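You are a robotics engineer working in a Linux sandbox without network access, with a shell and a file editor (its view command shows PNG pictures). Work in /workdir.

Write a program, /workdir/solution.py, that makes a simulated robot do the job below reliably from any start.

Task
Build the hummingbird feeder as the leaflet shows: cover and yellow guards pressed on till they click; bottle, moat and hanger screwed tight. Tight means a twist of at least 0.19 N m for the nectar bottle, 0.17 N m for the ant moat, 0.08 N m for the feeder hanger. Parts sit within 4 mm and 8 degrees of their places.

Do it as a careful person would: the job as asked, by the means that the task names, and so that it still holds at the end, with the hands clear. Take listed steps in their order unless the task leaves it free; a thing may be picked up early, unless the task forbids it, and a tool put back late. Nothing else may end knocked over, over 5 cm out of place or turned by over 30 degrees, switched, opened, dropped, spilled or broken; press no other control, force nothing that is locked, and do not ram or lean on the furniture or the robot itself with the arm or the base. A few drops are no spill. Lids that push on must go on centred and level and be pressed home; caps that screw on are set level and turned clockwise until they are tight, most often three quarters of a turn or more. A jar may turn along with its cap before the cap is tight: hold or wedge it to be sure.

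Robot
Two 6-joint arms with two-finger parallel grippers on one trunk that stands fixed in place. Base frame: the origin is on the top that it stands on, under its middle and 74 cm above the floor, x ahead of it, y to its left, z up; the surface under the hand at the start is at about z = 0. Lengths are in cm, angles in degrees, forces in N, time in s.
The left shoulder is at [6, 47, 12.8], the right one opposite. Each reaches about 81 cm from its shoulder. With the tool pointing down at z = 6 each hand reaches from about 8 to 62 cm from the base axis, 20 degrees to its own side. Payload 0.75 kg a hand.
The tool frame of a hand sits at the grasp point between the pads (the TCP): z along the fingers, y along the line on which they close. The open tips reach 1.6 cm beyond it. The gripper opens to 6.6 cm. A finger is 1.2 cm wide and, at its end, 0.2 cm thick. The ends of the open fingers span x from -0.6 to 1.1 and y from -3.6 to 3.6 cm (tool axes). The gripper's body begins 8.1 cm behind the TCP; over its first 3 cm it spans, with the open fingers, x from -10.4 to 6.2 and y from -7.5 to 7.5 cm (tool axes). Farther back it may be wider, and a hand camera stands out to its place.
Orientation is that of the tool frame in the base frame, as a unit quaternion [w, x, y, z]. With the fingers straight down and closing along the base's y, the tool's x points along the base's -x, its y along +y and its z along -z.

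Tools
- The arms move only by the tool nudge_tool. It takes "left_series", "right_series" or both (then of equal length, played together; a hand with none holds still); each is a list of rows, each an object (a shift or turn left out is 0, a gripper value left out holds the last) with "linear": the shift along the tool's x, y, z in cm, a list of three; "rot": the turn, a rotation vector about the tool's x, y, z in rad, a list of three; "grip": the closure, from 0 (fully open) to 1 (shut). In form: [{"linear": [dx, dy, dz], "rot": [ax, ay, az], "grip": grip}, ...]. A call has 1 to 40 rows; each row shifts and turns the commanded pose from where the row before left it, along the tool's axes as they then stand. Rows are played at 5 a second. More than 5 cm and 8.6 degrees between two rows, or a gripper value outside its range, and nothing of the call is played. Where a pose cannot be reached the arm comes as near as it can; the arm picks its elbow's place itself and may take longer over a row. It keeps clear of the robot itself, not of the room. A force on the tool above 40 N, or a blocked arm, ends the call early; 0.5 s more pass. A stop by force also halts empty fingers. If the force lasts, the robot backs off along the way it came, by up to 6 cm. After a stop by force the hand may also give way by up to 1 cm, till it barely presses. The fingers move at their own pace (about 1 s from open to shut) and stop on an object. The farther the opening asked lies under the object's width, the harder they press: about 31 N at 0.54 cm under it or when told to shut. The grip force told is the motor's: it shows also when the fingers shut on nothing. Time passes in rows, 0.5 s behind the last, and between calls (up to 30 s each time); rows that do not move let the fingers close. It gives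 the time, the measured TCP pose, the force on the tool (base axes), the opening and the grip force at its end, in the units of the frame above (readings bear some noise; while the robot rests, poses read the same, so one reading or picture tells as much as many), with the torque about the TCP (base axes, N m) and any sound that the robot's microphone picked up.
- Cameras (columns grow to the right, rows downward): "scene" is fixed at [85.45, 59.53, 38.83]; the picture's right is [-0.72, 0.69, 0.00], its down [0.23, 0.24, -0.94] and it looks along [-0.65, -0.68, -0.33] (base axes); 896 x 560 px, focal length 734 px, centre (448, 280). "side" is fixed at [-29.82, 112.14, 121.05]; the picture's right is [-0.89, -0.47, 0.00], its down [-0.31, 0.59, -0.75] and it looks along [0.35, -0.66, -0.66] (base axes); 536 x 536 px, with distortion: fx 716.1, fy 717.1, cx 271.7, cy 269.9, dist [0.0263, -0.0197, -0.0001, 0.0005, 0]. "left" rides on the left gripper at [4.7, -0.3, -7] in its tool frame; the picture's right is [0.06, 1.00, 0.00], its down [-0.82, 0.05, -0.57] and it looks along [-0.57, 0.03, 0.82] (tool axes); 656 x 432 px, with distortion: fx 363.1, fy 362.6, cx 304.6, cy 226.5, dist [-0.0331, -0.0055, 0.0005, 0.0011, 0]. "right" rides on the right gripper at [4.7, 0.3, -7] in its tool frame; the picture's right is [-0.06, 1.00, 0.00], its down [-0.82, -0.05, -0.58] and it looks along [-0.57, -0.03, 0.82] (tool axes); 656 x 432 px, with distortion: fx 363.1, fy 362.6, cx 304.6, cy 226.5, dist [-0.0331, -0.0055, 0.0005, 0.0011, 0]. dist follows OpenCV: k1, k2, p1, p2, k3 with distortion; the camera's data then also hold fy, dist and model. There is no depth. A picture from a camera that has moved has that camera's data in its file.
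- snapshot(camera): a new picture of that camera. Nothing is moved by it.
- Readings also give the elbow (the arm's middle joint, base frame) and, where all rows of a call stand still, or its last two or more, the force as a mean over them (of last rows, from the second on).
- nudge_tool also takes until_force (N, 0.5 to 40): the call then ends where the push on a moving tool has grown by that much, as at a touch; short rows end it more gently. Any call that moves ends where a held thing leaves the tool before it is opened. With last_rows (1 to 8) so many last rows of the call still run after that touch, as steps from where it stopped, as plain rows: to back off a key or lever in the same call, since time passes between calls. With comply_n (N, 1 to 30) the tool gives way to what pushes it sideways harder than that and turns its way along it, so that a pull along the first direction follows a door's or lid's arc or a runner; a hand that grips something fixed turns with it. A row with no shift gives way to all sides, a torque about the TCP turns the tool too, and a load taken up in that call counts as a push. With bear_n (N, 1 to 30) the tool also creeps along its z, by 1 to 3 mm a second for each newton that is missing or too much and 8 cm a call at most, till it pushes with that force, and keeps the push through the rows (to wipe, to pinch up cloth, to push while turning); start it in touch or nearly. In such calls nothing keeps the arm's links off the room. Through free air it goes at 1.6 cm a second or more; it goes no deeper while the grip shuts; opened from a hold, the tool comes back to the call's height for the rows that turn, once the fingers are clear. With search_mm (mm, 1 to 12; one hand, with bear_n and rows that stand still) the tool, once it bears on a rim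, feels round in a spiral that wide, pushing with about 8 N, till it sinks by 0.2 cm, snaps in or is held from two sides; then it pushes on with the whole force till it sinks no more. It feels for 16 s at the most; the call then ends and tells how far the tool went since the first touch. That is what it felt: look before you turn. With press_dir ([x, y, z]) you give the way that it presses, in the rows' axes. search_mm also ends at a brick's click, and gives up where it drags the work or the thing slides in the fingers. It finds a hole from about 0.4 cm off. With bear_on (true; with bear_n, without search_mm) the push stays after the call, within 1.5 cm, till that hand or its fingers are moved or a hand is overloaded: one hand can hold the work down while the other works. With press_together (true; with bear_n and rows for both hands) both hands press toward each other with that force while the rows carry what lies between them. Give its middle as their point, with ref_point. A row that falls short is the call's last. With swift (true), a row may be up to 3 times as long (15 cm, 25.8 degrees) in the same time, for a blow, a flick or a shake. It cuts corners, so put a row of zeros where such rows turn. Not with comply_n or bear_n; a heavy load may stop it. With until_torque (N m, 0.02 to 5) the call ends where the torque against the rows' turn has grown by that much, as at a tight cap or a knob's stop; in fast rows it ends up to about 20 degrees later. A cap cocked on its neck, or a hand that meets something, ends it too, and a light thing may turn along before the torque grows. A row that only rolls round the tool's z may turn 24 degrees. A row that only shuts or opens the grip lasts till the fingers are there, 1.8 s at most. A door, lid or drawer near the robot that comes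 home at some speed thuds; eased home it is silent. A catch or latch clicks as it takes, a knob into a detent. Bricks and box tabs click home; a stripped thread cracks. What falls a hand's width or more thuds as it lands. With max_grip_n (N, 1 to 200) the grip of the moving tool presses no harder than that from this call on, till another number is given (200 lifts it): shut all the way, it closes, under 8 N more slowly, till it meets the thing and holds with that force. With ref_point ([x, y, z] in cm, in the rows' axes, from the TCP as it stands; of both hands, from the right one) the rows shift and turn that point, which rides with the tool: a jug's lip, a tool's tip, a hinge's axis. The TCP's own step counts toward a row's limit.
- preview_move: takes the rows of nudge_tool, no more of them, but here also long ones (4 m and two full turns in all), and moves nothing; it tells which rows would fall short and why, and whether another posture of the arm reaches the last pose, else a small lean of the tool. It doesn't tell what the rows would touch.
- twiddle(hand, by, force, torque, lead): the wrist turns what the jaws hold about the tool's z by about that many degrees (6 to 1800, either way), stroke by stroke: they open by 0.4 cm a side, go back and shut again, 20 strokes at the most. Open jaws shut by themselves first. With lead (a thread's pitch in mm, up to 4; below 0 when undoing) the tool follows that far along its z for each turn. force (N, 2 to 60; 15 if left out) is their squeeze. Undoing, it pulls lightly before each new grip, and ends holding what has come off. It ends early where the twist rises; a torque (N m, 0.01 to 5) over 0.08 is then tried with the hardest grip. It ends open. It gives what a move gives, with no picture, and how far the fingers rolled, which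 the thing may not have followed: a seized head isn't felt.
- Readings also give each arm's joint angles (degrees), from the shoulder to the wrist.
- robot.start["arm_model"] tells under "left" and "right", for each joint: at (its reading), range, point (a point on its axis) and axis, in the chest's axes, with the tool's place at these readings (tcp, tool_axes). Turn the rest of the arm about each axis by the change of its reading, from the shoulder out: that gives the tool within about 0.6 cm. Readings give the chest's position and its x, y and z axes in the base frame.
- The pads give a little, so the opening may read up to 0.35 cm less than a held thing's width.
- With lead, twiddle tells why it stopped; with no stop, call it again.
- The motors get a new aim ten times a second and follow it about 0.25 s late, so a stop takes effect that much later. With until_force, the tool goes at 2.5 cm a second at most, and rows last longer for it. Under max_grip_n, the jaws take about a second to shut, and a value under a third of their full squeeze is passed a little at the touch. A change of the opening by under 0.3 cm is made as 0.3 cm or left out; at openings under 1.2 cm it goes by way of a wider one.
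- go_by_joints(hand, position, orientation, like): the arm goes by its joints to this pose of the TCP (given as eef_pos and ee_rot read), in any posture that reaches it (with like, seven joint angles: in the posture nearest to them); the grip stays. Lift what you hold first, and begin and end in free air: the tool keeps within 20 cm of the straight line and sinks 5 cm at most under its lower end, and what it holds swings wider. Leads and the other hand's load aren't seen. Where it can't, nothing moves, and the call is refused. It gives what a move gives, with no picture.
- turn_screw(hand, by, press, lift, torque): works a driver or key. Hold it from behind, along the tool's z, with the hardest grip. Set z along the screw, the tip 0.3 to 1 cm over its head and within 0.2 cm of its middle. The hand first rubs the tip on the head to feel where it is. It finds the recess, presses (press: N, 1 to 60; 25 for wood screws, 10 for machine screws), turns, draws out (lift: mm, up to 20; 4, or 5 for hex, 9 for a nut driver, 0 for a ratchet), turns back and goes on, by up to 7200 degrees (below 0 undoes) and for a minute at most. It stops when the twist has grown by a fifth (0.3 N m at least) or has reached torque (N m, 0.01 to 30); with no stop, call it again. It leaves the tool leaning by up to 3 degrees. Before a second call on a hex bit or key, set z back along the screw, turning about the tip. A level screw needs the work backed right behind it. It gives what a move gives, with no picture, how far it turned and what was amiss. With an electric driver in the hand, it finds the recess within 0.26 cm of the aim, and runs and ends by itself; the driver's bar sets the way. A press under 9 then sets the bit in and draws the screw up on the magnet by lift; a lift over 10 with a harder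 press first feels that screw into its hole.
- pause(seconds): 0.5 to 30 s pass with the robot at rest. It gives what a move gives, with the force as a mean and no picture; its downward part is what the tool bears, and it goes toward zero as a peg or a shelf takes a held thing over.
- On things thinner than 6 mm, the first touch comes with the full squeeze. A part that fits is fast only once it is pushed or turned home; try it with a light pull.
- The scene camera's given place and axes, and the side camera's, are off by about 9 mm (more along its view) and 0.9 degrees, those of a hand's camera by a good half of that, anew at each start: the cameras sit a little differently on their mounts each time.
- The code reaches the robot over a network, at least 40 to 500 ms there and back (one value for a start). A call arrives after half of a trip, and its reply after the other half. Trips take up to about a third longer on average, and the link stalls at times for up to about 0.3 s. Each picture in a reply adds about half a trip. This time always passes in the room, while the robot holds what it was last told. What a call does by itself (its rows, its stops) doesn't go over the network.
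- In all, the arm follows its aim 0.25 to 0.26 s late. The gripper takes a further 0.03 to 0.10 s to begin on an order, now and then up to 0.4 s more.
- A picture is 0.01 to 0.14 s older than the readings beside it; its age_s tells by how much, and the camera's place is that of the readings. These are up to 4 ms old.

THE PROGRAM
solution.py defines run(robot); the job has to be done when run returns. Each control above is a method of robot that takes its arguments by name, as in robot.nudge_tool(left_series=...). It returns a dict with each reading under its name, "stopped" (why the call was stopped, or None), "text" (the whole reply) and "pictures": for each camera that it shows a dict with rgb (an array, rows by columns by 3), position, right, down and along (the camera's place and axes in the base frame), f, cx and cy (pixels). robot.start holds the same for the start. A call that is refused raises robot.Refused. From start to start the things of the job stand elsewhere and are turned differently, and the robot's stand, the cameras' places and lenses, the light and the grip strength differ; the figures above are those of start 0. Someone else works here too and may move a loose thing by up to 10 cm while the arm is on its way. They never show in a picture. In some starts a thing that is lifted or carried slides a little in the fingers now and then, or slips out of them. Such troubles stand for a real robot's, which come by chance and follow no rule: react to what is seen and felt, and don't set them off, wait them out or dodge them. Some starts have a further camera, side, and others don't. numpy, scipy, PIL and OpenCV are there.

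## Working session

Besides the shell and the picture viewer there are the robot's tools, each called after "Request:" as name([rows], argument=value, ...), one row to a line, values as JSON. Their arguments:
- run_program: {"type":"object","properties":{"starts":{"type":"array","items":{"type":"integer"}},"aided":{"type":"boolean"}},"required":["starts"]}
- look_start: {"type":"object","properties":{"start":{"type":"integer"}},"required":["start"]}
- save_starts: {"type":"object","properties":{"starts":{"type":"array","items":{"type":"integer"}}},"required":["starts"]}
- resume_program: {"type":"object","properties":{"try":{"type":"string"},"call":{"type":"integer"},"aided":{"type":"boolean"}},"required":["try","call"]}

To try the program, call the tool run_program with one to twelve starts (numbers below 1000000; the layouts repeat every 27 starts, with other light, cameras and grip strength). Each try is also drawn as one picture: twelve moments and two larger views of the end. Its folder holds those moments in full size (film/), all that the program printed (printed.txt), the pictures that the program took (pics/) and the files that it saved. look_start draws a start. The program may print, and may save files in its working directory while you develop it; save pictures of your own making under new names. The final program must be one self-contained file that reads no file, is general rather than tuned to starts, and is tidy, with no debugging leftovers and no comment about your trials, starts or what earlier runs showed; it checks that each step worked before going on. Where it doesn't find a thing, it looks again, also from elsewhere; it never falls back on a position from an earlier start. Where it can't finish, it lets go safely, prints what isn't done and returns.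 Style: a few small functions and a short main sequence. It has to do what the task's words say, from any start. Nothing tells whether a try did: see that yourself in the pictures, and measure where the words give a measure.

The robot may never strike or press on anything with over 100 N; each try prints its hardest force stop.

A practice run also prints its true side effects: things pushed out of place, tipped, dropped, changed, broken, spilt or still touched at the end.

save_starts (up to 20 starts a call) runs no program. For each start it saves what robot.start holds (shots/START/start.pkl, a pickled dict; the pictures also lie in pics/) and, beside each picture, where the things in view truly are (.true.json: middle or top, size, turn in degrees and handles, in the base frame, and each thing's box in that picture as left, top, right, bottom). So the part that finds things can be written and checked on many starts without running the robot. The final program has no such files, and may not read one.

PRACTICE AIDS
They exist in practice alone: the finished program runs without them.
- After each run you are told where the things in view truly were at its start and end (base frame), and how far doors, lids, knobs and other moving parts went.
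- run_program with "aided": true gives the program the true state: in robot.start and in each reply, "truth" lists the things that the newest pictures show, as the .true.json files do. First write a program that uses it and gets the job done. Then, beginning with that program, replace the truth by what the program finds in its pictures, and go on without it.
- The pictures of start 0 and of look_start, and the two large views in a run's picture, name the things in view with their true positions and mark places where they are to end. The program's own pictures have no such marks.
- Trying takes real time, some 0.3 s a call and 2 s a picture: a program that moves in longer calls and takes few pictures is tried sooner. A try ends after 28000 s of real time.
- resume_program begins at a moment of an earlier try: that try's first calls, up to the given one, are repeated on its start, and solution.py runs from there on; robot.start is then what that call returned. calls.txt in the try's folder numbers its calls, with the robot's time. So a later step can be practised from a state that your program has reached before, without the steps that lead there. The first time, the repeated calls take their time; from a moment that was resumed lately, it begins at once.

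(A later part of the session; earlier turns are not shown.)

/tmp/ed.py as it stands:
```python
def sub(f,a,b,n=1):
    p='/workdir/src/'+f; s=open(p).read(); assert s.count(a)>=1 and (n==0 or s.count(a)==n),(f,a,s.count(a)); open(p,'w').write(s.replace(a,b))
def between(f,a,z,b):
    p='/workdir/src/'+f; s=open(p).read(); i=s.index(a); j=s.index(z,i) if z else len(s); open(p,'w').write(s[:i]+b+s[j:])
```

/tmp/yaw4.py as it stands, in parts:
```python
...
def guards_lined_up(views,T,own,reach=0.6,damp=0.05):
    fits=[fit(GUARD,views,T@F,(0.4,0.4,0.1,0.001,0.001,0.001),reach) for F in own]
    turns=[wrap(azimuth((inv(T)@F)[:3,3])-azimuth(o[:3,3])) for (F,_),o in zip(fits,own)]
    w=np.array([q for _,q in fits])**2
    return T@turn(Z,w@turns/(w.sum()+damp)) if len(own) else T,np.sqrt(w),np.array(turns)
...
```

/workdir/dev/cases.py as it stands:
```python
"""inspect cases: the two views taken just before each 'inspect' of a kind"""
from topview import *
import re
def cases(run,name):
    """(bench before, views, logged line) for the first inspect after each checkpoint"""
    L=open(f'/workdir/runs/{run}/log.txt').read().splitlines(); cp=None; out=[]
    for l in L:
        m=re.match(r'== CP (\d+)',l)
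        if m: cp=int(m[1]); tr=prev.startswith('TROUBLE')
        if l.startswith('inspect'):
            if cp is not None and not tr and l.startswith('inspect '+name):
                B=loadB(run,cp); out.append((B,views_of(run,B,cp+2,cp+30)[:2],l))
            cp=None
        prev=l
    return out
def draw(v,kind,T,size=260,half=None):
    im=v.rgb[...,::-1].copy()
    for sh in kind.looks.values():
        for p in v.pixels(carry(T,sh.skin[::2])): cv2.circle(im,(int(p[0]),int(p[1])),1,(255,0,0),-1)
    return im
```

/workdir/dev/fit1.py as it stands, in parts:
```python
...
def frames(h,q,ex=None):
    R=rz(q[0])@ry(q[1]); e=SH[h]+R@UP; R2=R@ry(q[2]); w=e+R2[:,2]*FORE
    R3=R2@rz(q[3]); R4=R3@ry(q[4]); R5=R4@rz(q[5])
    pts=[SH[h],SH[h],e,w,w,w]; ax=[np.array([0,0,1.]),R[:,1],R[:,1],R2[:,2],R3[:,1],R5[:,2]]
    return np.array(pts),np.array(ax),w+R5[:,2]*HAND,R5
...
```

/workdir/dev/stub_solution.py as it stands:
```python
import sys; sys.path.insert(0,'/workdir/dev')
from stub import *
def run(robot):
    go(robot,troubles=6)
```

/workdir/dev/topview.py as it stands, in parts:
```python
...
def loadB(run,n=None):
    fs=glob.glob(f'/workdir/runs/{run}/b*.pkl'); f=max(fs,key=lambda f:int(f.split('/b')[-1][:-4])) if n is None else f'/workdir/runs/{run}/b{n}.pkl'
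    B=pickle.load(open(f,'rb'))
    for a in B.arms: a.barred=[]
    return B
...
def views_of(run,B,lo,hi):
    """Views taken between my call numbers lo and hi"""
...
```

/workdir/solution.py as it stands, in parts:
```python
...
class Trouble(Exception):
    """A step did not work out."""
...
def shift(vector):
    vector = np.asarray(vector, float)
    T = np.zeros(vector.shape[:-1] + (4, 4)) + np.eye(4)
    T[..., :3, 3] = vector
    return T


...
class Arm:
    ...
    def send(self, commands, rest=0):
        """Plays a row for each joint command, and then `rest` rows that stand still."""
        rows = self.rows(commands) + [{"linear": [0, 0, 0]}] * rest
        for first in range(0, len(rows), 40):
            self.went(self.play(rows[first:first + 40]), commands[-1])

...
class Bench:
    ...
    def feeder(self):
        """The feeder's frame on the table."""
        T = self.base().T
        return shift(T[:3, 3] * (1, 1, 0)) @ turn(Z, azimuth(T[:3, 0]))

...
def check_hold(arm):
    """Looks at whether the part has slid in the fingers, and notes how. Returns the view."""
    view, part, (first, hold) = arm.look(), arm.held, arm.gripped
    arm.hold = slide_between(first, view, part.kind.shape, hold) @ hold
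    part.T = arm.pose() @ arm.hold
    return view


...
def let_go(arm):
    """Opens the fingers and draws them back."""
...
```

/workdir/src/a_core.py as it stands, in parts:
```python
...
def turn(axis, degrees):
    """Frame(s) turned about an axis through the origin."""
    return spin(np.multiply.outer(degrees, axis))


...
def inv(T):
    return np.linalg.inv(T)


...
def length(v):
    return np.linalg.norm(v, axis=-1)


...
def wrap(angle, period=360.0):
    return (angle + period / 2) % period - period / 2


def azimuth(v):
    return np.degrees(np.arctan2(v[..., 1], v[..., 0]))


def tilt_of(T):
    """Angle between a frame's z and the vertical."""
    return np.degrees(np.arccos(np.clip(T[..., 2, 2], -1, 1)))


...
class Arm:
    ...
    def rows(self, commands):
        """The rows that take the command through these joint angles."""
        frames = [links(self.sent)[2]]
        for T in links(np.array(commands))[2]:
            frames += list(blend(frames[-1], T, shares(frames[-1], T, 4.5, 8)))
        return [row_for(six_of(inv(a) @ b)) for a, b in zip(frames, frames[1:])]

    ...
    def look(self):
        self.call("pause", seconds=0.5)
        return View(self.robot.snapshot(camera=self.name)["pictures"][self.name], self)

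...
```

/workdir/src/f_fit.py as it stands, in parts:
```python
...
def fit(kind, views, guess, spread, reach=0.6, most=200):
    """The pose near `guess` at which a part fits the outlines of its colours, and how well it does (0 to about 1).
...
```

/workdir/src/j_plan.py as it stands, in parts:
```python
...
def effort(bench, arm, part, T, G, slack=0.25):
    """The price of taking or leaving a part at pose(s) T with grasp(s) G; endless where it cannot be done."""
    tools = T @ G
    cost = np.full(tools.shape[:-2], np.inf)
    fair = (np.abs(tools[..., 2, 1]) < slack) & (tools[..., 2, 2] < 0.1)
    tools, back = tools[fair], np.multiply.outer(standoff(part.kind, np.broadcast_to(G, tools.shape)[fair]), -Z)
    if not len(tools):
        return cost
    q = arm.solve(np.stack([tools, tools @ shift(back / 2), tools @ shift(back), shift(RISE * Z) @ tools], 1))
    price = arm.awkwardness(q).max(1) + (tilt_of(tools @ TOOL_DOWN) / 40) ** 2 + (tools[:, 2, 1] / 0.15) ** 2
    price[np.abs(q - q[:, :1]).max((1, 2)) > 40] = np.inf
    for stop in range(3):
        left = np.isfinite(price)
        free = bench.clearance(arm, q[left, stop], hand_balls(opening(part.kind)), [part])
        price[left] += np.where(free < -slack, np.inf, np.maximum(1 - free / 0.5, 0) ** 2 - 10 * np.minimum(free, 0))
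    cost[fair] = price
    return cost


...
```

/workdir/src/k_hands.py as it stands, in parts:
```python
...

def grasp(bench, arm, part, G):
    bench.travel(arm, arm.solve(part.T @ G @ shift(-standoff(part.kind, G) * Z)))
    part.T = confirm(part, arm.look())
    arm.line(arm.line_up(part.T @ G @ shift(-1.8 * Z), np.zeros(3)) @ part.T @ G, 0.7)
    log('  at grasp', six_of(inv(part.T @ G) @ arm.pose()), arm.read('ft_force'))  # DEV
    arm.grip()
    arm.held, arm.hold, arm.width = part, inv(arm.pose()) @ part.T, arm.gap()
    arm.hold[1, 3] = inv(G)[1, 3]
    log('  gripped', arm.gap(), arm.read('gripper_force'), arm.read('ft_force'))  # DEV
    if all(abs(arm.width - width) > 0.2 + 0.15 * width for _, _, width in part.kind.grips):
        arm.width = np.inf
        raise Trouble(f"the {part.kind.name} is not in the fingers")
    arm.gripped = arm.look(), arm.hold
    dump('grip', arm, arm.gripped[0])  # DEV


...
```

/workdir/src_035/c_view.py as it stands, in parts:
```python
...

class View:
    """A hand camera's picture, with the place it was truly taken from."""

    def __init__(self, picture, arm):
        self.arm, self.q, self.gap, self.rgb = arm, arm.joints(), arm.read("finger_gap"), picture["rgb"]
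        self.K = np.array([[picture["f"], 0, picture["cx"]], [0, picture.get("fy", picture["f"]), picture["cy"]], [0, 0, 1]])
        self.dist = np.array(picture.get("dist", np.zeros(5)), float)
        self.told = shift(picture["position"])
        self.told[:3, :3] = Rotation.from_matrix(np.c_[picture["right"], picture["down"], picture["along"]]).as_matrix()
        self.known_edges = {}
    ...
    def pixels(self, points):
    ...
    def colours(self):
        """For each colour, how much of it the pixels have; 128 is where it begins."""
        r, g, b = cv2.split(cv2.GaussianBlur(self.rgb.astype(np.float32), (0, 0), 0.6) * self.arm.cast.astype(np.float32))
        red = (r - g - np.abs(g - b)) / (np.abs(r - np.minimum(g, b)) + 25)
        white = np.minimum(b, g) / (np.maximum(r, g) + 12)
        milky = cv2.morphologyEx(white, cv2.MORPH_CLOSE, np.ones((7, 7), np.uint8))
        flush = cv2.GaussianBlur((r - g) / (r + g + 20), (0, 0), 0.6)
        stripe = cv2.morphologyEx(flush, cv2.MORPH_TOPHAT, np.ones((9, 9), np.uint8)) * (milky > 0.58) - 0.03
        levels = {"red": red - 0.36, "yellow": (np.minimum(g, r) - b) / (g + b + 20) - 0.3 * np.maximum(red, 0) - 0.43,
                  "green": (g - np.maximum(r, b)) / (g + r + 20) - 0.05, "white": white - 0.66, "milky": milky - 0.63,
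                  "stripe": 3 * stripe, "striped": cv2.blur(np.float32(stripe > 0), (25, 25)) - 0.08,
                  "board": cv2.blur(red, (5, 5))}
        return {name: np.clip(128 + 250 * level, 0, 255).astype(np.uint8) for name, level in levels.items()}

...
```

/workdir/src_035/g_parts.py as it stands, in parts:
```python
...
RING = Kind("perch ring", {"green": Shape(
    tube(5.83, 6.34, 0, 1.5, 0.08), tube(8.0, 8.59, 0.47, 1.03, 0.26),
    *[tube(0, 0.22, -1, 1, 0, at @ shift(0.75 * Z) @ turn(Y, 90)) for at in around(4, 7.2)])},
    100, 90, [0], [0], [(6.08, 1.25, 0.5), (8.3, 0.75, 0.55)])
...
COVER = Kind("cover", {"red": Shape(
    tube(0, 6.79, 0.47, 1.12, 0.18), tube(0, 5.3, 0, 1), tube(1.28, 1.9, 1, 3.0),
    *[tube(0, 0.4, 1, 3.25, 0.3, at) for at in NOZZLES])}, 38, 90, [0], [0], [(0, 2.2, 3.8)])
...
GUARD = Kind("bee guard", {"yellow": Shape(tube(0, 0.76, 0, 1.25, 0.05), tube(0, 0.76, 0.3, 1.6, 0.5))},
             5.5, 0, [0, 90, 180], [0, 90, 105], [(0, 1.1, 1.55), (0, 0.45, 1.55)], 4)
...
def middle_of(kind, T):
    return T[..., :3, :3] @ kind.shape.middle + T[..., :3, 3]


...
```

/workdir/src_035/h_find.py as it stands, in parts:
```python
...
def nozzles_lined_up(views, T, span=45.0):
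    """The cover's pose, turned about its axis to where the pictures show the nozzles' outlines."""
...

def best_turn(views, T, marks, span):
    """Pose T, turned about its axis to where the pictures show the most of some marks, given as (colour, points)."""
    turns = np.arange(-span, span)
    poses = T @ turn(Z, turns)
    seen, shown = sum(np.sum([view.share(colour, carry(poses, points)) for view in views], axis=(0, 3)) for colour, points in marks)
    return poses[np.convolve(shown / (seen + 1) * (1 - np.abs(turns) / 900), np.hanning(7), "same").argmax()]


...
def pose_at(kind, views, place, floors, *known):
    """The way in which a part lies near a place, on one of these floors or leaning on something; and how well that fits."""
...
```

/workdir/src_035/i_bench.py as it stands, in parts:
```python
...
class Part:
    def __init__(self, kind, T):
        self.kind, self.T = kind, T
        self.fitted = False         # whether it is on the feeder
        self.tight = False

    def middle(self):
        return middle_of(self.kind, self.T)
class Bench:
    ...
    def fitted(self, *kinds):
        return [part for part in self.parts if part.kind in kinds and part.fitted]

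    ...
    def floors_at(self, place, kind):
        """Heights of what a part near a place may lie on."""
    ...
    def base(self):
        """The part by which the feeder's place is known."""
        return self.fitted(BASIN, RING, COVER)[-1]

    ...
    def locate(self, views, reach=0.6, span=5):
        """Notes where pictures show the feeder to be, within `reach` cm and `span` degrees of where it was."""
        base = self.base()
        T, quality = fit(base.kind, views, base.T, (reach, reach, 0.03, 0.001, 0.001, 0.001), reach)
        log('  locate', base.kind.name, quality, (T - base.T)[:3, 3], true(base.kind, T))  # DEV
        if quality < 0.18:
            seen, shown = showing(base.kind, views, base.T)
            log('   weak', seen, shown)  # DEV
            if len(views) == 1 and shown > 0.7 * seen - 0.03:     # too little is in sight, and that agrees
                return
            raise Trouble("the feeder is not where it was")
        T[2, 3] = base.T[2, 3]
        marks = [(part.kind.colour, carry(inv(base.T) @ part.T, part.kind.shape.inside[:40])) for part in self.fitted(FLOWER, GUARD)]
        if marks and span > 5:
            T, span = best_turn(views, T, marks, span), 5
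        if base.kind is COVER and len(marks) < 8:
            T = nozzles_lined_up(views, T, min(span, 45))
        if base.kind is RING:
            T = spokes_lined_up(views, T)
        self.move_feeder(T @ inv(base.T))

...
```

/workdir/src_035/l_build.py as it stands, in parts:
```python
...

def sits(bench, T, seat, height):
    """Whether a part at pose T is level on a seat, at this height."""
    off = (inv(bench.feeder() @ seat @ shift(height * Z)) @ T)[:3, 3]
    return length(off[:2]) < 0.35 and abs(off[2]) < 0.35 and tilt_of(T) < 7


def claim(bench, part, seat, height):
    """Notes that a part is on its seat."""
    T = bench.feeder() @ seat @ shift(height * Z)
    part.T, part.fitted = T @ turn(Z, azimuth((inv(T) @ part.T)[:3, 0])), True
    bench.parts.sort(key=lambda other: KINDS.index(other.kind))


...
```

View /workdir/view/m.png

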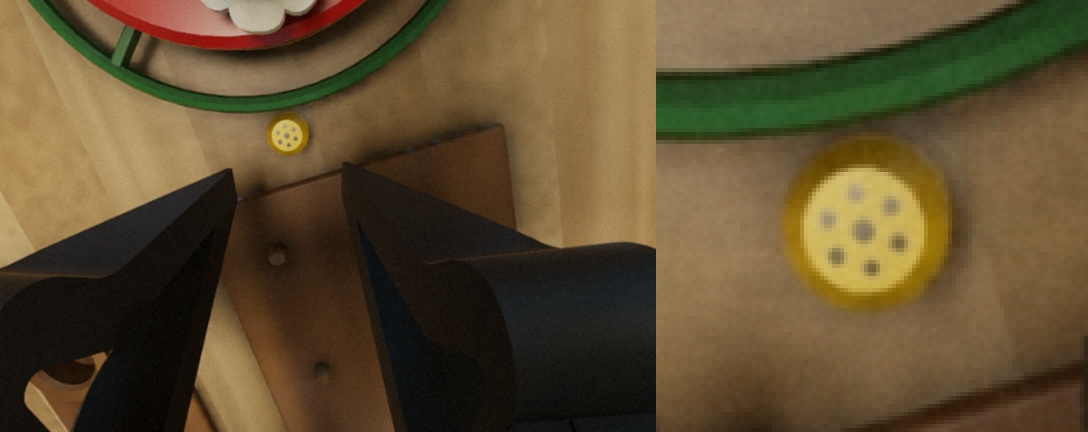

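```bash
cd /workdir; cp -r src src_036; grep -n "def effort" -A22 src/j_plan.py | head -5; cat > /tmp/e1.py <<'E'
from ed import *
sub('c_view.py','''class View:
''','''def filled(level):
    """A colour's level, raised within the hull of each of its blots, where glare may have washed it out."""
    inside = np.zeros_like(level)
    for blot in cv2.findContours(np.uint8(level > 0), cv2.RETR_EXTERNAL, cv2.CHAIN_APPROX_SIMPLE)[0]:
        cv2.fillConvexPoly(inside, cv2.convexHull(blot), 1)
    return np.maximum(level, cv2.erode(inside, np.ones((3, 3))) - 0.9)


class View:
''')
sub('c_view.py','''"yellow": (np.minimum(g, r) - b) / (g + b + 20) - 0.3 * np.maximum(red, 0) - 0.43,''','''"yellow": filled((np.minimum(g, r) - b) / (g + b + 20) - 0.3 * np.maximum(red, 0) - 0.43),''')
sub('h_find.py','''def best_turn(''','''def guards_lined_up(views, T, guards):
    """The cover's pose, turned about its axis to where the pictures show the guards that it has at these frames."""
    fits = [fit(GUARD, views, T @ own, (0.4, 0.4, 0.1, 0.001, 0.001, 0.001)) for own in guards]
    turns = wrap(azimuth(np.array([inv(T) @ seen for seen, _ in fits])[:, :3, 3]) - azimuth(np.array(guards)[:, :3, 3]))
    weights = np.square([quality for _, quality in fits])
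    return T @ turn(Z, weights @ turns / (weights.sum() + 0.25))


def best_turn(''')
sub('i_bench.py','''        if base.kind is COVER and len(marks) < 8:
            T = nozzles_lined_up(views, T, min(span, 45))
        if base.kind is RING:
''','''        if self.fitted(GUARD):
            T = guards_lined_up(views, T, [inv(base.T) @ part.T for part in self.fitted(GUARD)])
        elif base.kind is COVER:
            T = nozzles_lined_up(views, T, min(span, 45))
        elif base.kind is RING:
''')
sub('i_bench.py','''        self.tight = False
''','''        self.tight = False
        self.tried = []             # tool frames at which a hand has set out to take it
''')
sub('j_plan.py','''    price[np.abs(q - q[:, :1]).max((1, 2)) > 40] = np.inf
''','''    price[np.abs(q - q[:, :1]).max((1, 2)) > 40] = np.inf
    for tried in part.tried:
        price += 5 * (length(((tools - tried) * (1, 1, 1, 0.2)).reshape(-1, 16)) < 1)
''')
sub('k_hands.py','''def grasp(bench, arm, part, G):
''','''def grasp(bench, arm, part, G):
    part.tried.append(part.T @ G)
''')
sub('k_hands.py','''    arm.gripped = arm.look(), arm.hold
''','''    arm.gripped, part.tried = (arm.look(), arm.hold), []
''')
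E
cd /tmp && python3 e1.py; cd /workdir; cat > /tmp/gt.py <<'E'
import sys; sys.path.insert(0,'/workdir/dev')
from cases import *
import copy
real=S.filled
for run in ['035_start47','035_start52','035_start53','035_start68','035_start69','033_start41','033_start33']:
    for B,vs,l in cases(run,'bee guard'):
        m=np.array([float(x) for x in re.search(r'at \[(.*?)\]',l)[1].split()]); r=[]
        for f in (lambda x:x,real):
            S.filled=f
            for v in vs: v.__dict__.pop('colours',None); v.known_edges={}
            T,q=pose_at(GUARD,vs,m,B.floors_at(m,GUARD)); r+=[q,tilt_of(T),length(middle_of(GUARD,T)-m)]
        print(run,np.array(r))
E
time python3 /tmp/gt.py
```

```text
31:def effort(bench, arm, part, T, G, slack=0.25):
32-    """The price of taking or leaving a part at pose(s) T with grasp(s) G; endless where it cannot be done."""
33-    tools = T @ G
34-    cost = np.full(tools.shape[:-2], np.inf)
35-    fair = (np.abs(tools[..., 2, 1]) < slack) & (tools[..., 2, 2] < 0.1)
035_start47 [1.03 0.   0.   1.02 0.   0.  ]
035_start47 [1.02 0.   0.   1.01 0.   0.  ]
035_start47 [0.88 0.   0.   0.87 0.   0.01]
035_start47 [0.95 0.   0.   0.88 0.   0.01]
035_start52 [1. 0. 0. 1. 0. 0.]
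035_start52 [0.85 0.   0.   0.85 0.   0.  ]
035_start52 [0.98 0.   0.01 0.97 0.   0.01]
035_start52 [0.99 0.   0.01 0.99 0.   0.01]
035_start53 [1.06 0.   0.   1.05 0.   0.  ]
035_start53 [1.02 0.   0.01 1.02 0.   0.01]
035_start53 [1.01 0.   0.01 0.91 0.   0.04]
035_start53 [1.02 0.   0.01 1.03 0.   0.01]
035_start68 [ 0.87 90.    0.01  0.95 90.    0.02]
035_start68 [1.01 0.   0.   1.01 0.   0.  ]
035_start68 [1.02 0.   0.01 1.03 0.   0.  ]
035_start68 [0.97 0.   0.01 1.02 0.   0.01]
035_start69 [0.98 0.   0.01 1.03 0.   0.01]
035_start69 [0.95 0.   0.01 0.96 0.   0.01]
035_start69 [1.03 0.   0.01 1.03 0.   0.01]
035_start69 [1.01 0.   0.   1.01 0.   0.  ]
033_start41 [1.02 0.   0.   1.02 0.   0.  ]
033_start41 [ 0.88 90.    0.3   0.98 90.    0.3 ]
033_start41 [1.01 0.   0.02 1.01 0.   0.02]
033_start41 [0.82 0.   0.02 1.03 0.   0.02]
033_start33 [0.97 0.   0.   0.97 0.   0.  ]
033_start33 [0.72 0.   0.02 0.93 0.   0.01]
033_start33 [  0.94 180.     0.01   0.91 180.     0.02]
033_start33 [ 1.04 90.    0.17  1.02 90.    0.17]
real	0m16.966s
user	0m14.265s
sys	0m0.381s
```

```bash
cd /workdir; cat > /tmp/gt2.py <<'E'
import sys; sys.path.insert(0,'/workdir/dev')
from cases import *
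real=S.filled; rows=[]
for run,k in [('035_start47',3),('035_start53',2)]:
    B,vs,l=cases(run,'bee guard')[k]; m=np.array([float(x) for x in re.search(r'at \[(.*?)\]',l)[1].split()]); row=[]
    for v in vs:
        for f,c in ((lambda x:x,(255,0,0)),(real,(0,255,0))):
            S.filled=f; v.__dict__.pop('colours',None); x,y=v.pixels(m[None])[0].astype(int)
            cut=lambda a:cv2.resize(np.ascontiguousarray(a[max(y-50,0):y+50,x-50:x+50]),(250,250),interpolation=cv2.INTER_NEAREST)
            im=cut(v.rgb[...,::-1]); cv2.drawContours(im,cv2.findContours(cut(np.uint8(v.colours['yellow']>127)),cv2.RETR_LIST,1)[0],-1,c,1); row.append(im)
    rows.append(np.hstack(row))
cv2.imwrite('/workdir/view/m.png',np.vstack(rows))
E
python3 /tmp/gt2.py
```

```text
(no output)
```

View /workdir/view/m.png

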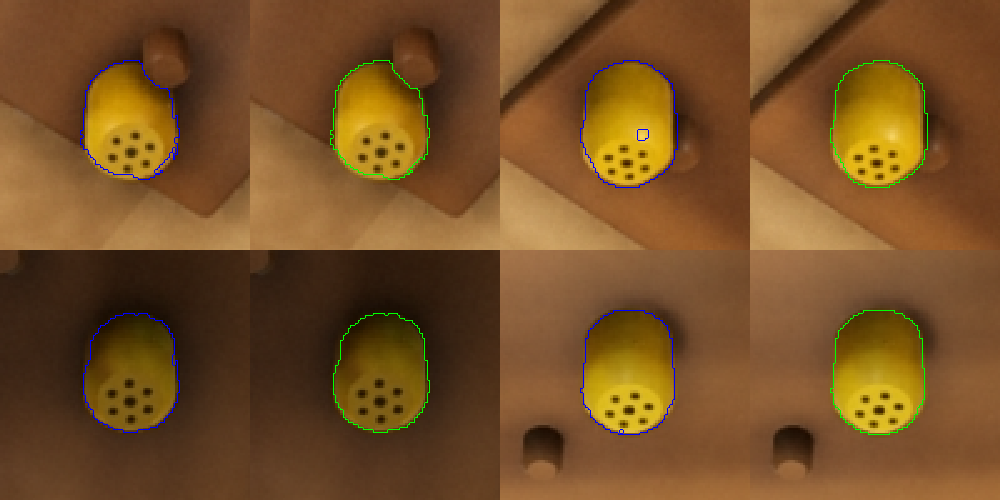

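```bash
cd /workdir; cat > /tmp/gt3.py <<'E'
import sys; sys.path.insert(0,'/workdir/dev')
from cases import *
real=S.filled; top=[]
for run in sorted(os.listdir('/workdir/runs')):
    if run[:3] not in('033','035'): continue
    B=loadB(run)
    for v in views_of(run,B,0,9999):
        r,g,b=cv2.split(cv2.GaussianBlur(v.rgb.astype(np.float32),(0,0),0.6)*v.arm.cast.astype(np.float32))
        red=(r-g-np.abs(g-b))/(np.abs(r-np.minimum(g,b))+25); y=(np.minimum(g,r)-b)/(g+b+20)-0.3*np.maximum(red,0)-0.43
        f=real(y); add=((f>0)&(y<=0)).sum(); top.append((add,run,v.n,v.rgb if add>900 else None,(y>0,f>0) if add>900 else None))
top.sort(key=lambda t:-t[0]); print(len(top),[t[:3] for t in top[:12]]); ims=[]
for add,run,n,rgb,(a,b) in top[:6]:
    im=rgb[...,::-1].copy(); im[b&~a]=(255,0,255); ims.append(cv2.resize(im,(394,259),interpolation=cv2.INTER_AREA))
cv2.imwrite('/workdir/view/m.png',np.vstack([np.hstack(ims[i:i+3]) for i in (0,3)]))
E
time python3 /tmp/gt3.py
```

```text
5179 [(np.int64(2865), '033_start42', 514), (np.int64(2790), '033_start42', 535), (np.int64(2783), '033_start42', 521), (np.int64(2767), '033_start42', 529), (np.int64(2696), '033_start42', 508), (np.int64(2649), '033_start42', 502), (np.int64(2618), '033_start42', 544), (np.int64(2120), '033_start42', 547), (np.int64(1801), '033_start42', 494), (np.int64(1623), '035_start71', 511), (np.int64(1595), '035_start69', 662), (np.int64(1586), '033_start44', 972)]
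real	1m47.323s
user	1m28.900s
sys	0m4.027s
```

View /workdir/view/m.png

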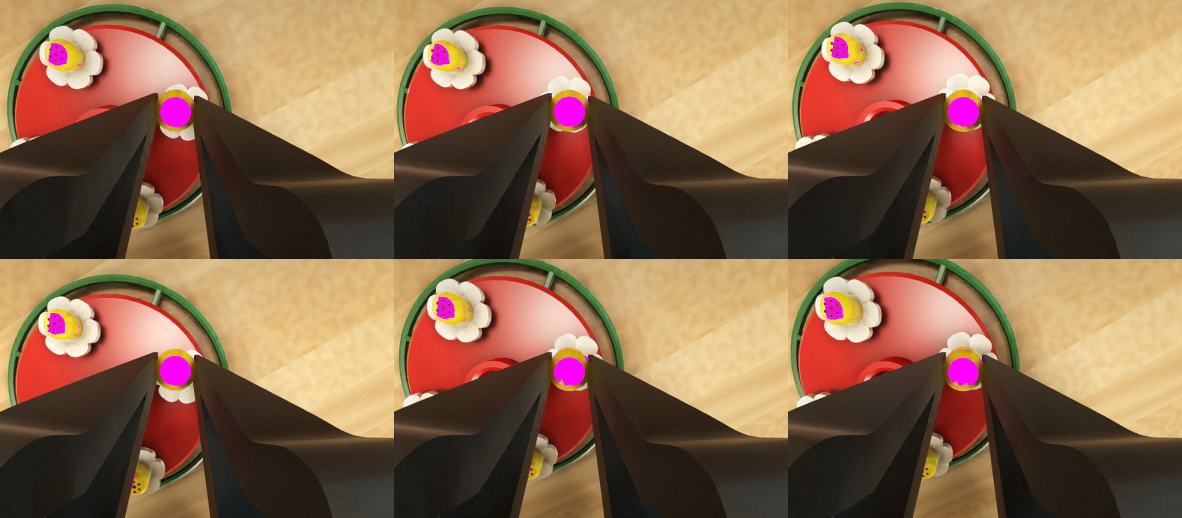

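```bash
cd /workdir; for f in runs/03[35]_*/log.txt; do awk -v f=$f '/^inspect/{k=$2} /left at/ && k=="bee" && $4==0 {print f, NR, $0}' $f; done | head -30; grep -n "left at" src/l_build.py; sed -n 100,125p src/l_build.py
```

```text
runs/033_start33/log.txt 233   left at 4.92 0
runs/033_start33/log.txt 273   left at 4.87 0
runs/033_start33/log.txt 571   left at 4.83 0
runs/033_start33/log.txt 733   left at 4.78 0
runs/033_start33/log.txt 801   left at 4.91 0
runs/033_start37/log.txt 228   left at 4.99 0
runs/033_start37/log.txt 263   left at 4.91 0
runs/033_start37/log.txt 298   left at 4.99 0
114:        log('  left at', part.T[2, 3], arm.clicks - clicks)  # DEV
    return part.fitted


def put_on(bench, part, seat):
    """Brings a loose part to its seat, and presses it home if it is one that clicks."""
    kind, rest, height = part.kind, HEIGHTS[part.kind][1], resting_height(part.kind)
    arm = fetch(bench, part, bench.feeder() @ seat @ shift(rest * Z))
    clicks = arm.clicks
    try:
        eased = ease_on(bench, arm, seat)
        if kind in CLICKING and arm.clicks == clicks:
            bear_down(arm, CLICK_FORCE, arm.hold[:3, 3])
    finally:
        part.T = arm.pose() @ arm.hold
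        log('  left at', part.T[2, 3], arm.clicks - clicks)  # DEV
        if kind in CLICKING and arm.clicks > clicks and part.T[2, 3] < rest + 0.4:
            claim(bench, part, seat, height)
    arm.send([eased])
    let_go(arm)
    part.T = shift((height - part.T[2, 3]) * Z) @ part.T
    if not settle(bench, part, seat):
        raise Trouble(f"the {kind.name} does not sit right")


SWEPT = Shape(*[tube(0, radius, low, 30) for radius, low in ((4.5, -1.6), (5.7, 1), (7, 3), (8.2, 7), (11, 9))])   # by a rolling hand
```

```bash
cd /workdir; sed -n 212,242p runs/033_start37/log.txt | cut -c1-170; echo; sed -n 220,240p runs/033_start33/log.txt | cut -c1-170; grep -h "heard" runs/03[35]_*/log.txt | sed 's/.*heard/heard/' | sed 's/[0-9.]\+/N/g' | sort | uniq -c | sort -rn | head
```

```text
  confirm bee guard 0.99 [ 0.03  0.    0.    0.   -0.    0.01] ERR [-0.59  0.26 -0.  ] t0 y0
    off [-0.01  0.04 -0.24]
  at grasp [-0.11  0.03 -0.05 -0.12 -0.1  -0.  ] [0.7 0.  1.1]
  gripped 1.44 33.0 [ 0.2 -1.   4.9]
   slide [-0.02  0.02 -0.8 ] 0.57 202
  hold bee guard gap 1.44 ERR [-0.62  0.28 -0.07] t0 y0
  travel left [-65.43  33.51  63.07   0.81  81.86  21.08] 2 0
   slide [0. 0. 0.] 0.44 202
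  hold bee guard gap 1.44 ERR [-0.41  0.11  0.03] t1 y0
  locate cover 0.96 [ 0.07 -0.01 -0.02] ERR [-0.38  0.11  0.01] t0 y0
  goal ERR [-0.38  0.11  0.02] t0 y0
    off [-0.03  0.11 -0.12]
    off [0.05 0.02 0.14]
    lower 0.52 [-0.02 -0.05  0.71] 0.60
    lower 0.00 [-0.06  0.01  0.09] -0.50
    bear 7.22 7.23
  left at 4.99 0
    off [ 0.04 -0.03 -0.11]
    bear 8.23 8.10
    bear 11.45 8.08
   [369 nudge_tool]  | heard: snap
    bear 17.25 8.00
  travel left [-60.64  11.05  98.11 -10.4   46.56  25.77] 1 0
  travel left [-47.78  43.58  50.44 -32.72  97.91 111.27] 1 0
SEEN bee guard 0.67 [0.17 0.11 0.2 ] 0.03 ERR [-0.28  0.13  0.2 ] t0 y0
  locate cover 0.60 [-0.03  0.14 -0.03] ERR [-0.3   0.05 -0.  ] t0 y-1
== CP 376 t446 todo 4 05:35
  travel left [-77.49  17.66  94.19 -10.05  72.8  126.73] 1 0
  travel left [-78.4   -3.79 127.51 -15.86  32.73  34.2 ] 1 0
inspect bee guard 0.99 moved [ 0.03 -0.   -0.01] tilt 0.00 at [10.09  7.4   0.8 ] ERR [-0.41  0.   -0.  ] t0 y0
plan bee guard right pitch 0 grip 0 cost 0.03 stop None

  gripped 1.45 32.6 [0.4 0.3 4.8]
   slide [0. 0. 0.] 0.61 224
  hold bee guard gap 1.45 ERR [-0.54  0.13 -0.03] t0 y0
  travel left [-63.78  28.85  71.25  -3.36  79.     0.02] 2 0
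   slide [0. 0. 0.] 0.54 224
  hold bee guard gap 1.45 ERR [-0.57  0.11 -0.01] t0 y0
  locate cover 0.64 [ 0.03 -0.01 -0.01] ERR [-0.6   0.06  0.02] t0 y0
  goal ERR [-0.6   0.06  0.02] t0 y0
    off [ 0.    0.13 -0.18]
    off [-0.05  0.07 -0.02]
    lower 0.52 [ 0.02 -0.02  0.46] 1.20
    lower 0.00 [ 0.01 -0.03 -0.01] 3.40
    bear 5.92 7.13
  left at 4.92 0
    off [-0.11  0.18 -0.12]
    off [-0.03  0.14  0.03]
    off [0.03 0.08 0.12]
    bear 3.39 8.14
    bear 6.62 8.13
    bear 8.31 8.11
    bear 14.44 8.10
    115 heard: snap
      1 heard: thud | stopped (left hand): the held thing left the tool; the commanded pose is now the measured one
```

```bash
cd /workdir; cat > /tmp/e2.py <<'E'
from ed import *
between('l_build.py','def sits(','def claim(','''def sits(bench, T, seat, height, slack=0.35):
    """Whether a part at pose T is level on a seat, at this height."""
    off = (inv(bench.feeder() @ seat @ shift(height * Z)) @ T)[:3, 3]
    return length(off[:2]) < slack and abs(off[2]) < slack and tilt_of(T) < 20 * slack


''')
sub('l_build.py','''    arm.send([eased])
    let_go(arm)
''','''    arm.send([eased])
    if kind is GUARD and not part.fitted:
        check_hold(arm)
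        if not sits(bench, part.T, seat, rest, 0.55):
            raise Trouble(f"the {kind.name} has missed its nozzle")
    let_go(arm)
''')
E
cd /tmp && python3 e2.py; cd /workdir; python3 tools/build.py /tmp/b.py; sed 's/troubles=6/troubles=6,until=2/' dev/stub_solution.py > solution.py; cat solution.py
```

```text
unused [] []
undefined set() lines 1726 longest 135
import sys; sys.path.insert(0,'/workdir/dev')
from stub import *
def run(robot):
    go(robot,troubles=6,until=2)
```

Request:
run_program(starts=[110,114,115], aided=true)

```text
start 110: the program ran to its end; ended at 155 s after 126 calls; force stops 0; side effects: none; picture: runs/037_start110/film.png
truly, at the start (base frame, cm): feeder basin middle [29.5, -3.5, 1.5], turned -90.0 degrees; perch ring middle [28.0, -24.5, 0.8], turned -71.0 degrees; plastic flower middle [8.3, 1.1, 0.8], turned 159.0 degrees; plastic flower middle [30.5, 24.3, 1.5], turned -90.0 degrees; plastic flower middle [24.3, 10.0, 1.5], turned 45.0 degrees; plastic flower middle [25.0, 16.1, 1.5], turned 121.0 degrees; feeder cover middle [44.5, -14.0, 1.6], turned -90.0 degrees; bee guard middle [22.6, 39.8, 0.8], turned -154.0 degrees; bee guard middle [41.9, -4.3, 0.8], turned -127.0 degrees; bee guard middle [22.0, 24.1, 1.5], turned -117.0 degrees; bee guard middle [29.7, 37.2, 0.8], turned -80.0 degrees; nectar bottle middle [49.3, 3.1, 2.7], turned 81.0 degrees; ant moat middle [40.0, 19.1, 2.7], turned -93.0 degrees; feeder hanger middle [14.1, -7.9, 1.1], turned -54.0 degrees; bottle board middle [39.9, 17.9, 1.2], turned -93.0 degrees; flower board middle [27.0, 21.0, 0.8], turned -90.0 degrees
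truly, at the end (base frame, cm): feeder basin middle [29.4, -3.4, 1.5], turned -90.0 degrees; perch ring middle [29.3, -3.4, 1.5], turned -39.0 degrees; plastic flower middle [8.3, 1.1, 0.8], turned 159.0 degrees; plastic flower middle [30.5, 24.3, 1.5], turned -90.0 degrees; plastic flower middle [24.3, 10.0, 1.5], turned 45.0 degrees; plastic flower middle [25.0, 16.1, 1.5], turned 121.0 degrees; feeder cover middle [44.5, -14.0, 1.6], turned -90.0 degrees; bee guard middle [22.6, 39.8, 0.8], turned -154.0 degrees; bee guard middle [41.9, -4.3, 0.8], turned -127.0 degrees; bee guard middle [22.0, 24.1, 1.5], turned -117.0 degrees; bee guard middle [29.7, 37.2, 0.8], turned -80.0 degrees; nectar bottle middle [49.3, 3.1, 2.7], turned 81.0 degrees; ant moat middle [40.0, 19.1, 2.7], turned -93.0 degrees; feeder hanger middle [14.1, -7.9, 1.1], turned -54.0 degrees; flower board middle [27.0, 21.0, 0.8], turned -90.0 degrees; bottle board middle [39.9, 17.9, 1.2], turned -93.0 degrees
halted

start 114: the program ran to its end; ended at 146 s after 122 calls; force stops 0; side effects: none; picture: runs/037_start114/film.png
truly, at the start (base frame, cm): feeder basin middle [27.3, -2.4, 1.5], turned -97.0 degrees; perch ring middle [29.1, -27.4, 0.8], turned -82.0 degrees; plastic flower middle [12.2, 8.6, 0.8], turned -148.0 degrees; plastic flower middle [30.5, 24.3, 1.5], turned -90.0 degrees; plastic flower middle [31.3, 10.2, 1.5], turned 58.0 degrees; plastic flower middle [22.5, 21.2, 1.5], turned 133.0 degrees; feeder cover middle [44.5, -14.0, 1.6], turned -90.0 degrees; bee guard middle [39.3, 34.5, 0.8], turned -151.0 degrees; bee guard middle [44.2, 33.8, 0.8], turned 135.0 degrees; bee guard middle [22.8, 10.1, 1.5], turned -21.0 degrees; bee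 guard middle [17.5, 27.3, 0.8], turned 22.0 degrees; nectar bottle middle [45.0, 9.0, 7.4], turned -153.0 degrees; ant moat middle [42.2, 19.7, 2.7], turned -91.0 degrees; feeder hanger middle [23.0, 41.0, 1.1], turned -31.0 degrees; flower board middle [27.0, 21.0, 0.8], turned -90.0 degrees; bottle board middle [42.2, 18.5, 1.2], turned -91.0 degrees
truly, at the end (base frame, cm): feeder basin middle [27.2, -2.3, 1.5], turned -97.0 degrees; perch ring middle [27.1, -2.2, 1.5], turned -46.0 degrees; plastic flower middle [12.2, 8.6, 0.8], turned -148.0 degrees; plastic flower middle [30.5, 24.3, 1.5], turned -90.0 degrees; plastic flower middle [31.3, 10.2, 1.5], turned 58.0 degrees; plastic flower middle [22.5, 21.2, 1.5], turned 133.0 degrees; feeder cover middle [44.5, -14.0, 1.6], turned -90.0 degrees; bee guard middle [39.3, 34.5, 0.8], turned -151.0 degrees; bee guard middle [44.2, 33.8, 0.8], turned 135.0 degrees; bee guard middle [22.8, 10.1, 1.5], turned -21.0 degrees; bee guard middle [17.5, 27.3, 0.8], turned 22.0 degrees; nectar bottle middle [45.0, 9.0, 7.4], turned -153.0 degrees; ant moat middle [42.2, 19.7, 2.7], turned -91.0 degrees; feeder hanger middle [23.0, 41.0, 1.1], turned -31.0 degrees; flower board middle [27.0, 21.0, 0.8], turned -90.0 degrees; bottle board middle [42.2, 18.5, 1.2], turned -91.0 degrees
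halted

start 115: the program ran to its end; ended at 353 s after 261 calls; force stops 0; side effects: none; picture: runs/037_start115/film.png
truly, at the start (base frame, cm): feeder basin middle [28.4, -3.1, 1.5], turned -94.0 degrees; perch ring middle [31.8, -24.6, 0.8], turned -98.0 degrees; plastic flower middle [50.0, 35.9, 0.8], turned -42.0 degrees; plastic flower middle [29.9, 26.1, 1.5], turned -85.0 degrees; plastic flower middle [10.1, 21.1, 0.8], turned -125.0 degrees; plastic flower middle [33.0, 43.6, 0.8], turned 68.0 degrees; feeder cover middle [44.5, -14.0, 1.6], turned -90.0 degrees; bee guard middle [50.9, 26.4, 0.8], turned 138.0 degrees; bee guard middle [15.2, 29.7, 0.8], turned 127.0 degrees; bee guard middle [10.2, 2.2, 0.8], turned 85.0 degrees; bee guard middle [40.7, -4.2, 0.8], turned -73.0 degrees; nectar bottle middle [40.6, -0.9, 2.7], turned -115.0 degrees; ant moat middle [40.9, 19.7, 2.7], turned -85.0 degrees; feeder hanger middle [42.7, 29.2, 1.8], turned 22.0 degrees; flower board middle [26.7, 22.5, 0.8], turned -85.0 degrees; bottle board middle [41.0, 18.5, 1.2], turned -85.0 degrees
truly, at the end (base frame, cm): feeder basin middle [27.9, -2.7, 1.5], turned -85.0 degrees; perch ring middle [27.8, -2.6, 1.5], turned -54.0 degrees; plastic flower middle [50.0, 35.9, 0.8], turned -42.0 degrees; plastic flower middle [29.9, 26.1, 1.5], turned -85.0 degrees; plastic flower middle [10.1, 21.1, 0.8], turned -125.0 degrees; plastic flower middle [33.0, 43.6, 0.8], turned 68.0 degrees; feeder cover middle [44.5, -14.0, 1.6], turned -90.0 degrees; bee guard middle [50.9, 26.4, 0.8], turned 138.0 degrees; bee guard middle [15.2, 29.7, 0.8], turned 127.0 degrees; bee guard middle [10.2, 2.2, 0.8], turned 85.0 degrees; bee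 guard middle [40.0, -6.0, 0.8], turned -86.0 degrees; nectar bottle middle [42.0, 1.6, 2.7], turned -116.0 degrees; ant moat middle [40.9, 19.7, 2.7], turned -85.0 degrees; feeder hanger middle [42.7, 29.2, 1.8], turned 22.0 degrees; bird feeder leaflet middle [66.9, 1.9, 13.3], turned -88.0 degrees; bottle board middle [41.0, 18.5, 1.2], turned -85.0 degrees
Trouble: the perch ring does not sit right.
halted
```

```bash
cd /workdir; for s in 110 115; do sed -n '/inspect perch/,$p' runs/037_start$s/log.txt | grep -v -E "travel|stock|   off" | cut -c1-170; echo ======; done
```

```text
inspect perch ring 1.13 moved [-0.02 -0.01 -0.01] tilt 0.00 at [ 28.13 -24.33   0.78] ERR [ 0.13  0.17 -0.02] t0 y0
plan perch ring [('right', 'grip', 0, 'pitch', 0)] cost 0.03 stop None
   [95 preview_move]  | every row is in reach
  confirm perch ring 1.40 [ 0.06  0.03  0.02 -0.   -0.   -0.44] ERR [0.18 0.22 0.  ] t0 y0
  at grasp [-0.08  0.06 -0.06 -0.08 -0.04  0.02] [-0.4  1.   1.7]
  gripped 0.41 32.8 [-0.7  0.7  5.6]
   slide [0. 0. 0.] 0.63 360
  hold perch ring gap 0.41 ERR [0.25 0.01 0.02] t0 y0
   slide [ 0.02  0.   -0.4 ] 0.59 360
  hold perch ring gap 0.41 ERR [0.29 0.01 0.08] t0 y0
  locate basin 0.12 [ 0.05 -0.13 -0.01] ERR [ 0.21  0.08 -0.01] t0 y0
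   weak 0.34 0.30
  goal ERR [ 0.16  0.21 -0.  ] t0 y0
    lower 0.50 [0.01 0.05 0.65] 0.90
    lower 0.00 [-0.01 -0.01  0.11] 0.90
  left at 2.61 0
SEEN perch ring 0.48 [-0.11  0.1   0.03] 0.00 ERR [ 0.24  0.2  -0.02] t0 y0
== CP 126 t155 todo 6 09:27
======
inspect perch ring 0.97 moved [-0.01 -0.02  0.02] tilt 0.00 at [ 31.39 -24.31   0.78] ERR [-0.41  0.29 -0.02] t0 y0
plan perch ring [('right', 'grip', 0, 'pitch', 0)] cost 0.03 stop None
   [95 preview_move]  | every row is in reach
  confirm perch ring 1.17 [ 0.04  0.01  0.06 -0.   -0.   -0.55] ERR [-0.37  0.3   0.03] t0 y0
  at grasp [-0.1   0.06 -0.11 -0.05 -0.42  0.17] [1.  1.  0.8]
  gripped 0.29 33.8 [-0.3  0.1  3.5]
   slide [0. 0. 0.] 0.59 334
  hold perch ring gap 0.29 ERR [-0.48  0.13  0.03] t0 y0
   slide [0.03 0.02 0.  ] 0.55 334
  hold perch ring gap 0.29 ERR [-0.48 -0.04  0.12] t0 y0
  locate basin 0.32 [ 0.01  0.06 -0.  ] ERR [-0.49  0.35 -0.01] t0 y0
  goal ERR [-0.49  0.35 -0.  ] t0 y0
    lower 0.50 [-0.    0.12  0.69] 2.30
    lower 0.00 [0.01 0.19 0.41] 6.80
   slide [0.02 0.01 0.  ] 0.57 334
  hold perch ring gap 0.29 ERR [-0.46 -0.02  0.03] t1 y0
  locate basin 0.31 [ 0.01  0.04 -0.01] ERR [-0.48  0.4  -0.02] t0 y0
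  goal ERR [-0.48  0.4  -0.  ] t0 y0
    lower 0.50 [0.06 0.08 0.62] 1.60
    lower 0.00 [0.08 0.08 0.29] 2.50
    lower -0.25 [-0.02  0.11  0.03] 2.60
  left at 2.53 0
SEEN perch ring 0.51 [-0.03 -0.01  1.24] 10.51 ERR [-0.51  0.4   0.07] t11 y0
TROUBLE the perch ring does not sit right
== CP 132 t187 todo 7 09:27
  locate basin 0.45 [0.04 0.13 0.01] ERR [-0.48  0.4   0.01] t0 y0
inspect perch ring 0.53 moved [ 0.07 -0.02 -0.04] tilt 10.83 at [27.86 -2.82  2.63] ERR [-0.44  0.38  0.03] t11 y0
plan perch ring [('right', 'grip', 0, 'pitch', 0)] cost 0.43 stop None
   [231 preview_move]  | every row is in reach
  confirm perch ring 0.83 [ 0.03 -0.07  0.01  0.16  0.46  0.01] ERR [-0.48  0.31  0.03] t11 y0
  at grasp [-0.07  0.06 -0.12 -0.29 -0.45 -0.22] [ 0.2 -0.1  1.1]
  gripped 0.74 33.2 [-1.  -0.4  3.8]
   slide [ 0.12 -0.02 -0.4 ] 0.67 322
  hold perch ring gap 0.74 ERR [-0.44  0.17  0.15] t10 y0
   slide [0.15 0.02 0.  ] 0.61 322
  hold perch ring gap 0.70 ERR [-0.32  0.23  0.22] t3 y0
  locate basin 0.40 [-0.13  0.41  0.  ] ERR [-0.2   0.71 -4.1 ] t9 y0
  goal ERR [-0.2   0.71 -4.1 ] t9 y0
    lower 0.50 [0.09 0.06 0.58] 0.70
    lower 0.00 [-0.02  0.08  0.08] 0.90
  left at 2.58 0
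SEEN perch ring 0.40 [-0.48 -0.2   0.01] 0.00 ERR [-0.52  0.28 -0.04] t0 y0
== CP 261 t352 todo 6 09:30
======
```

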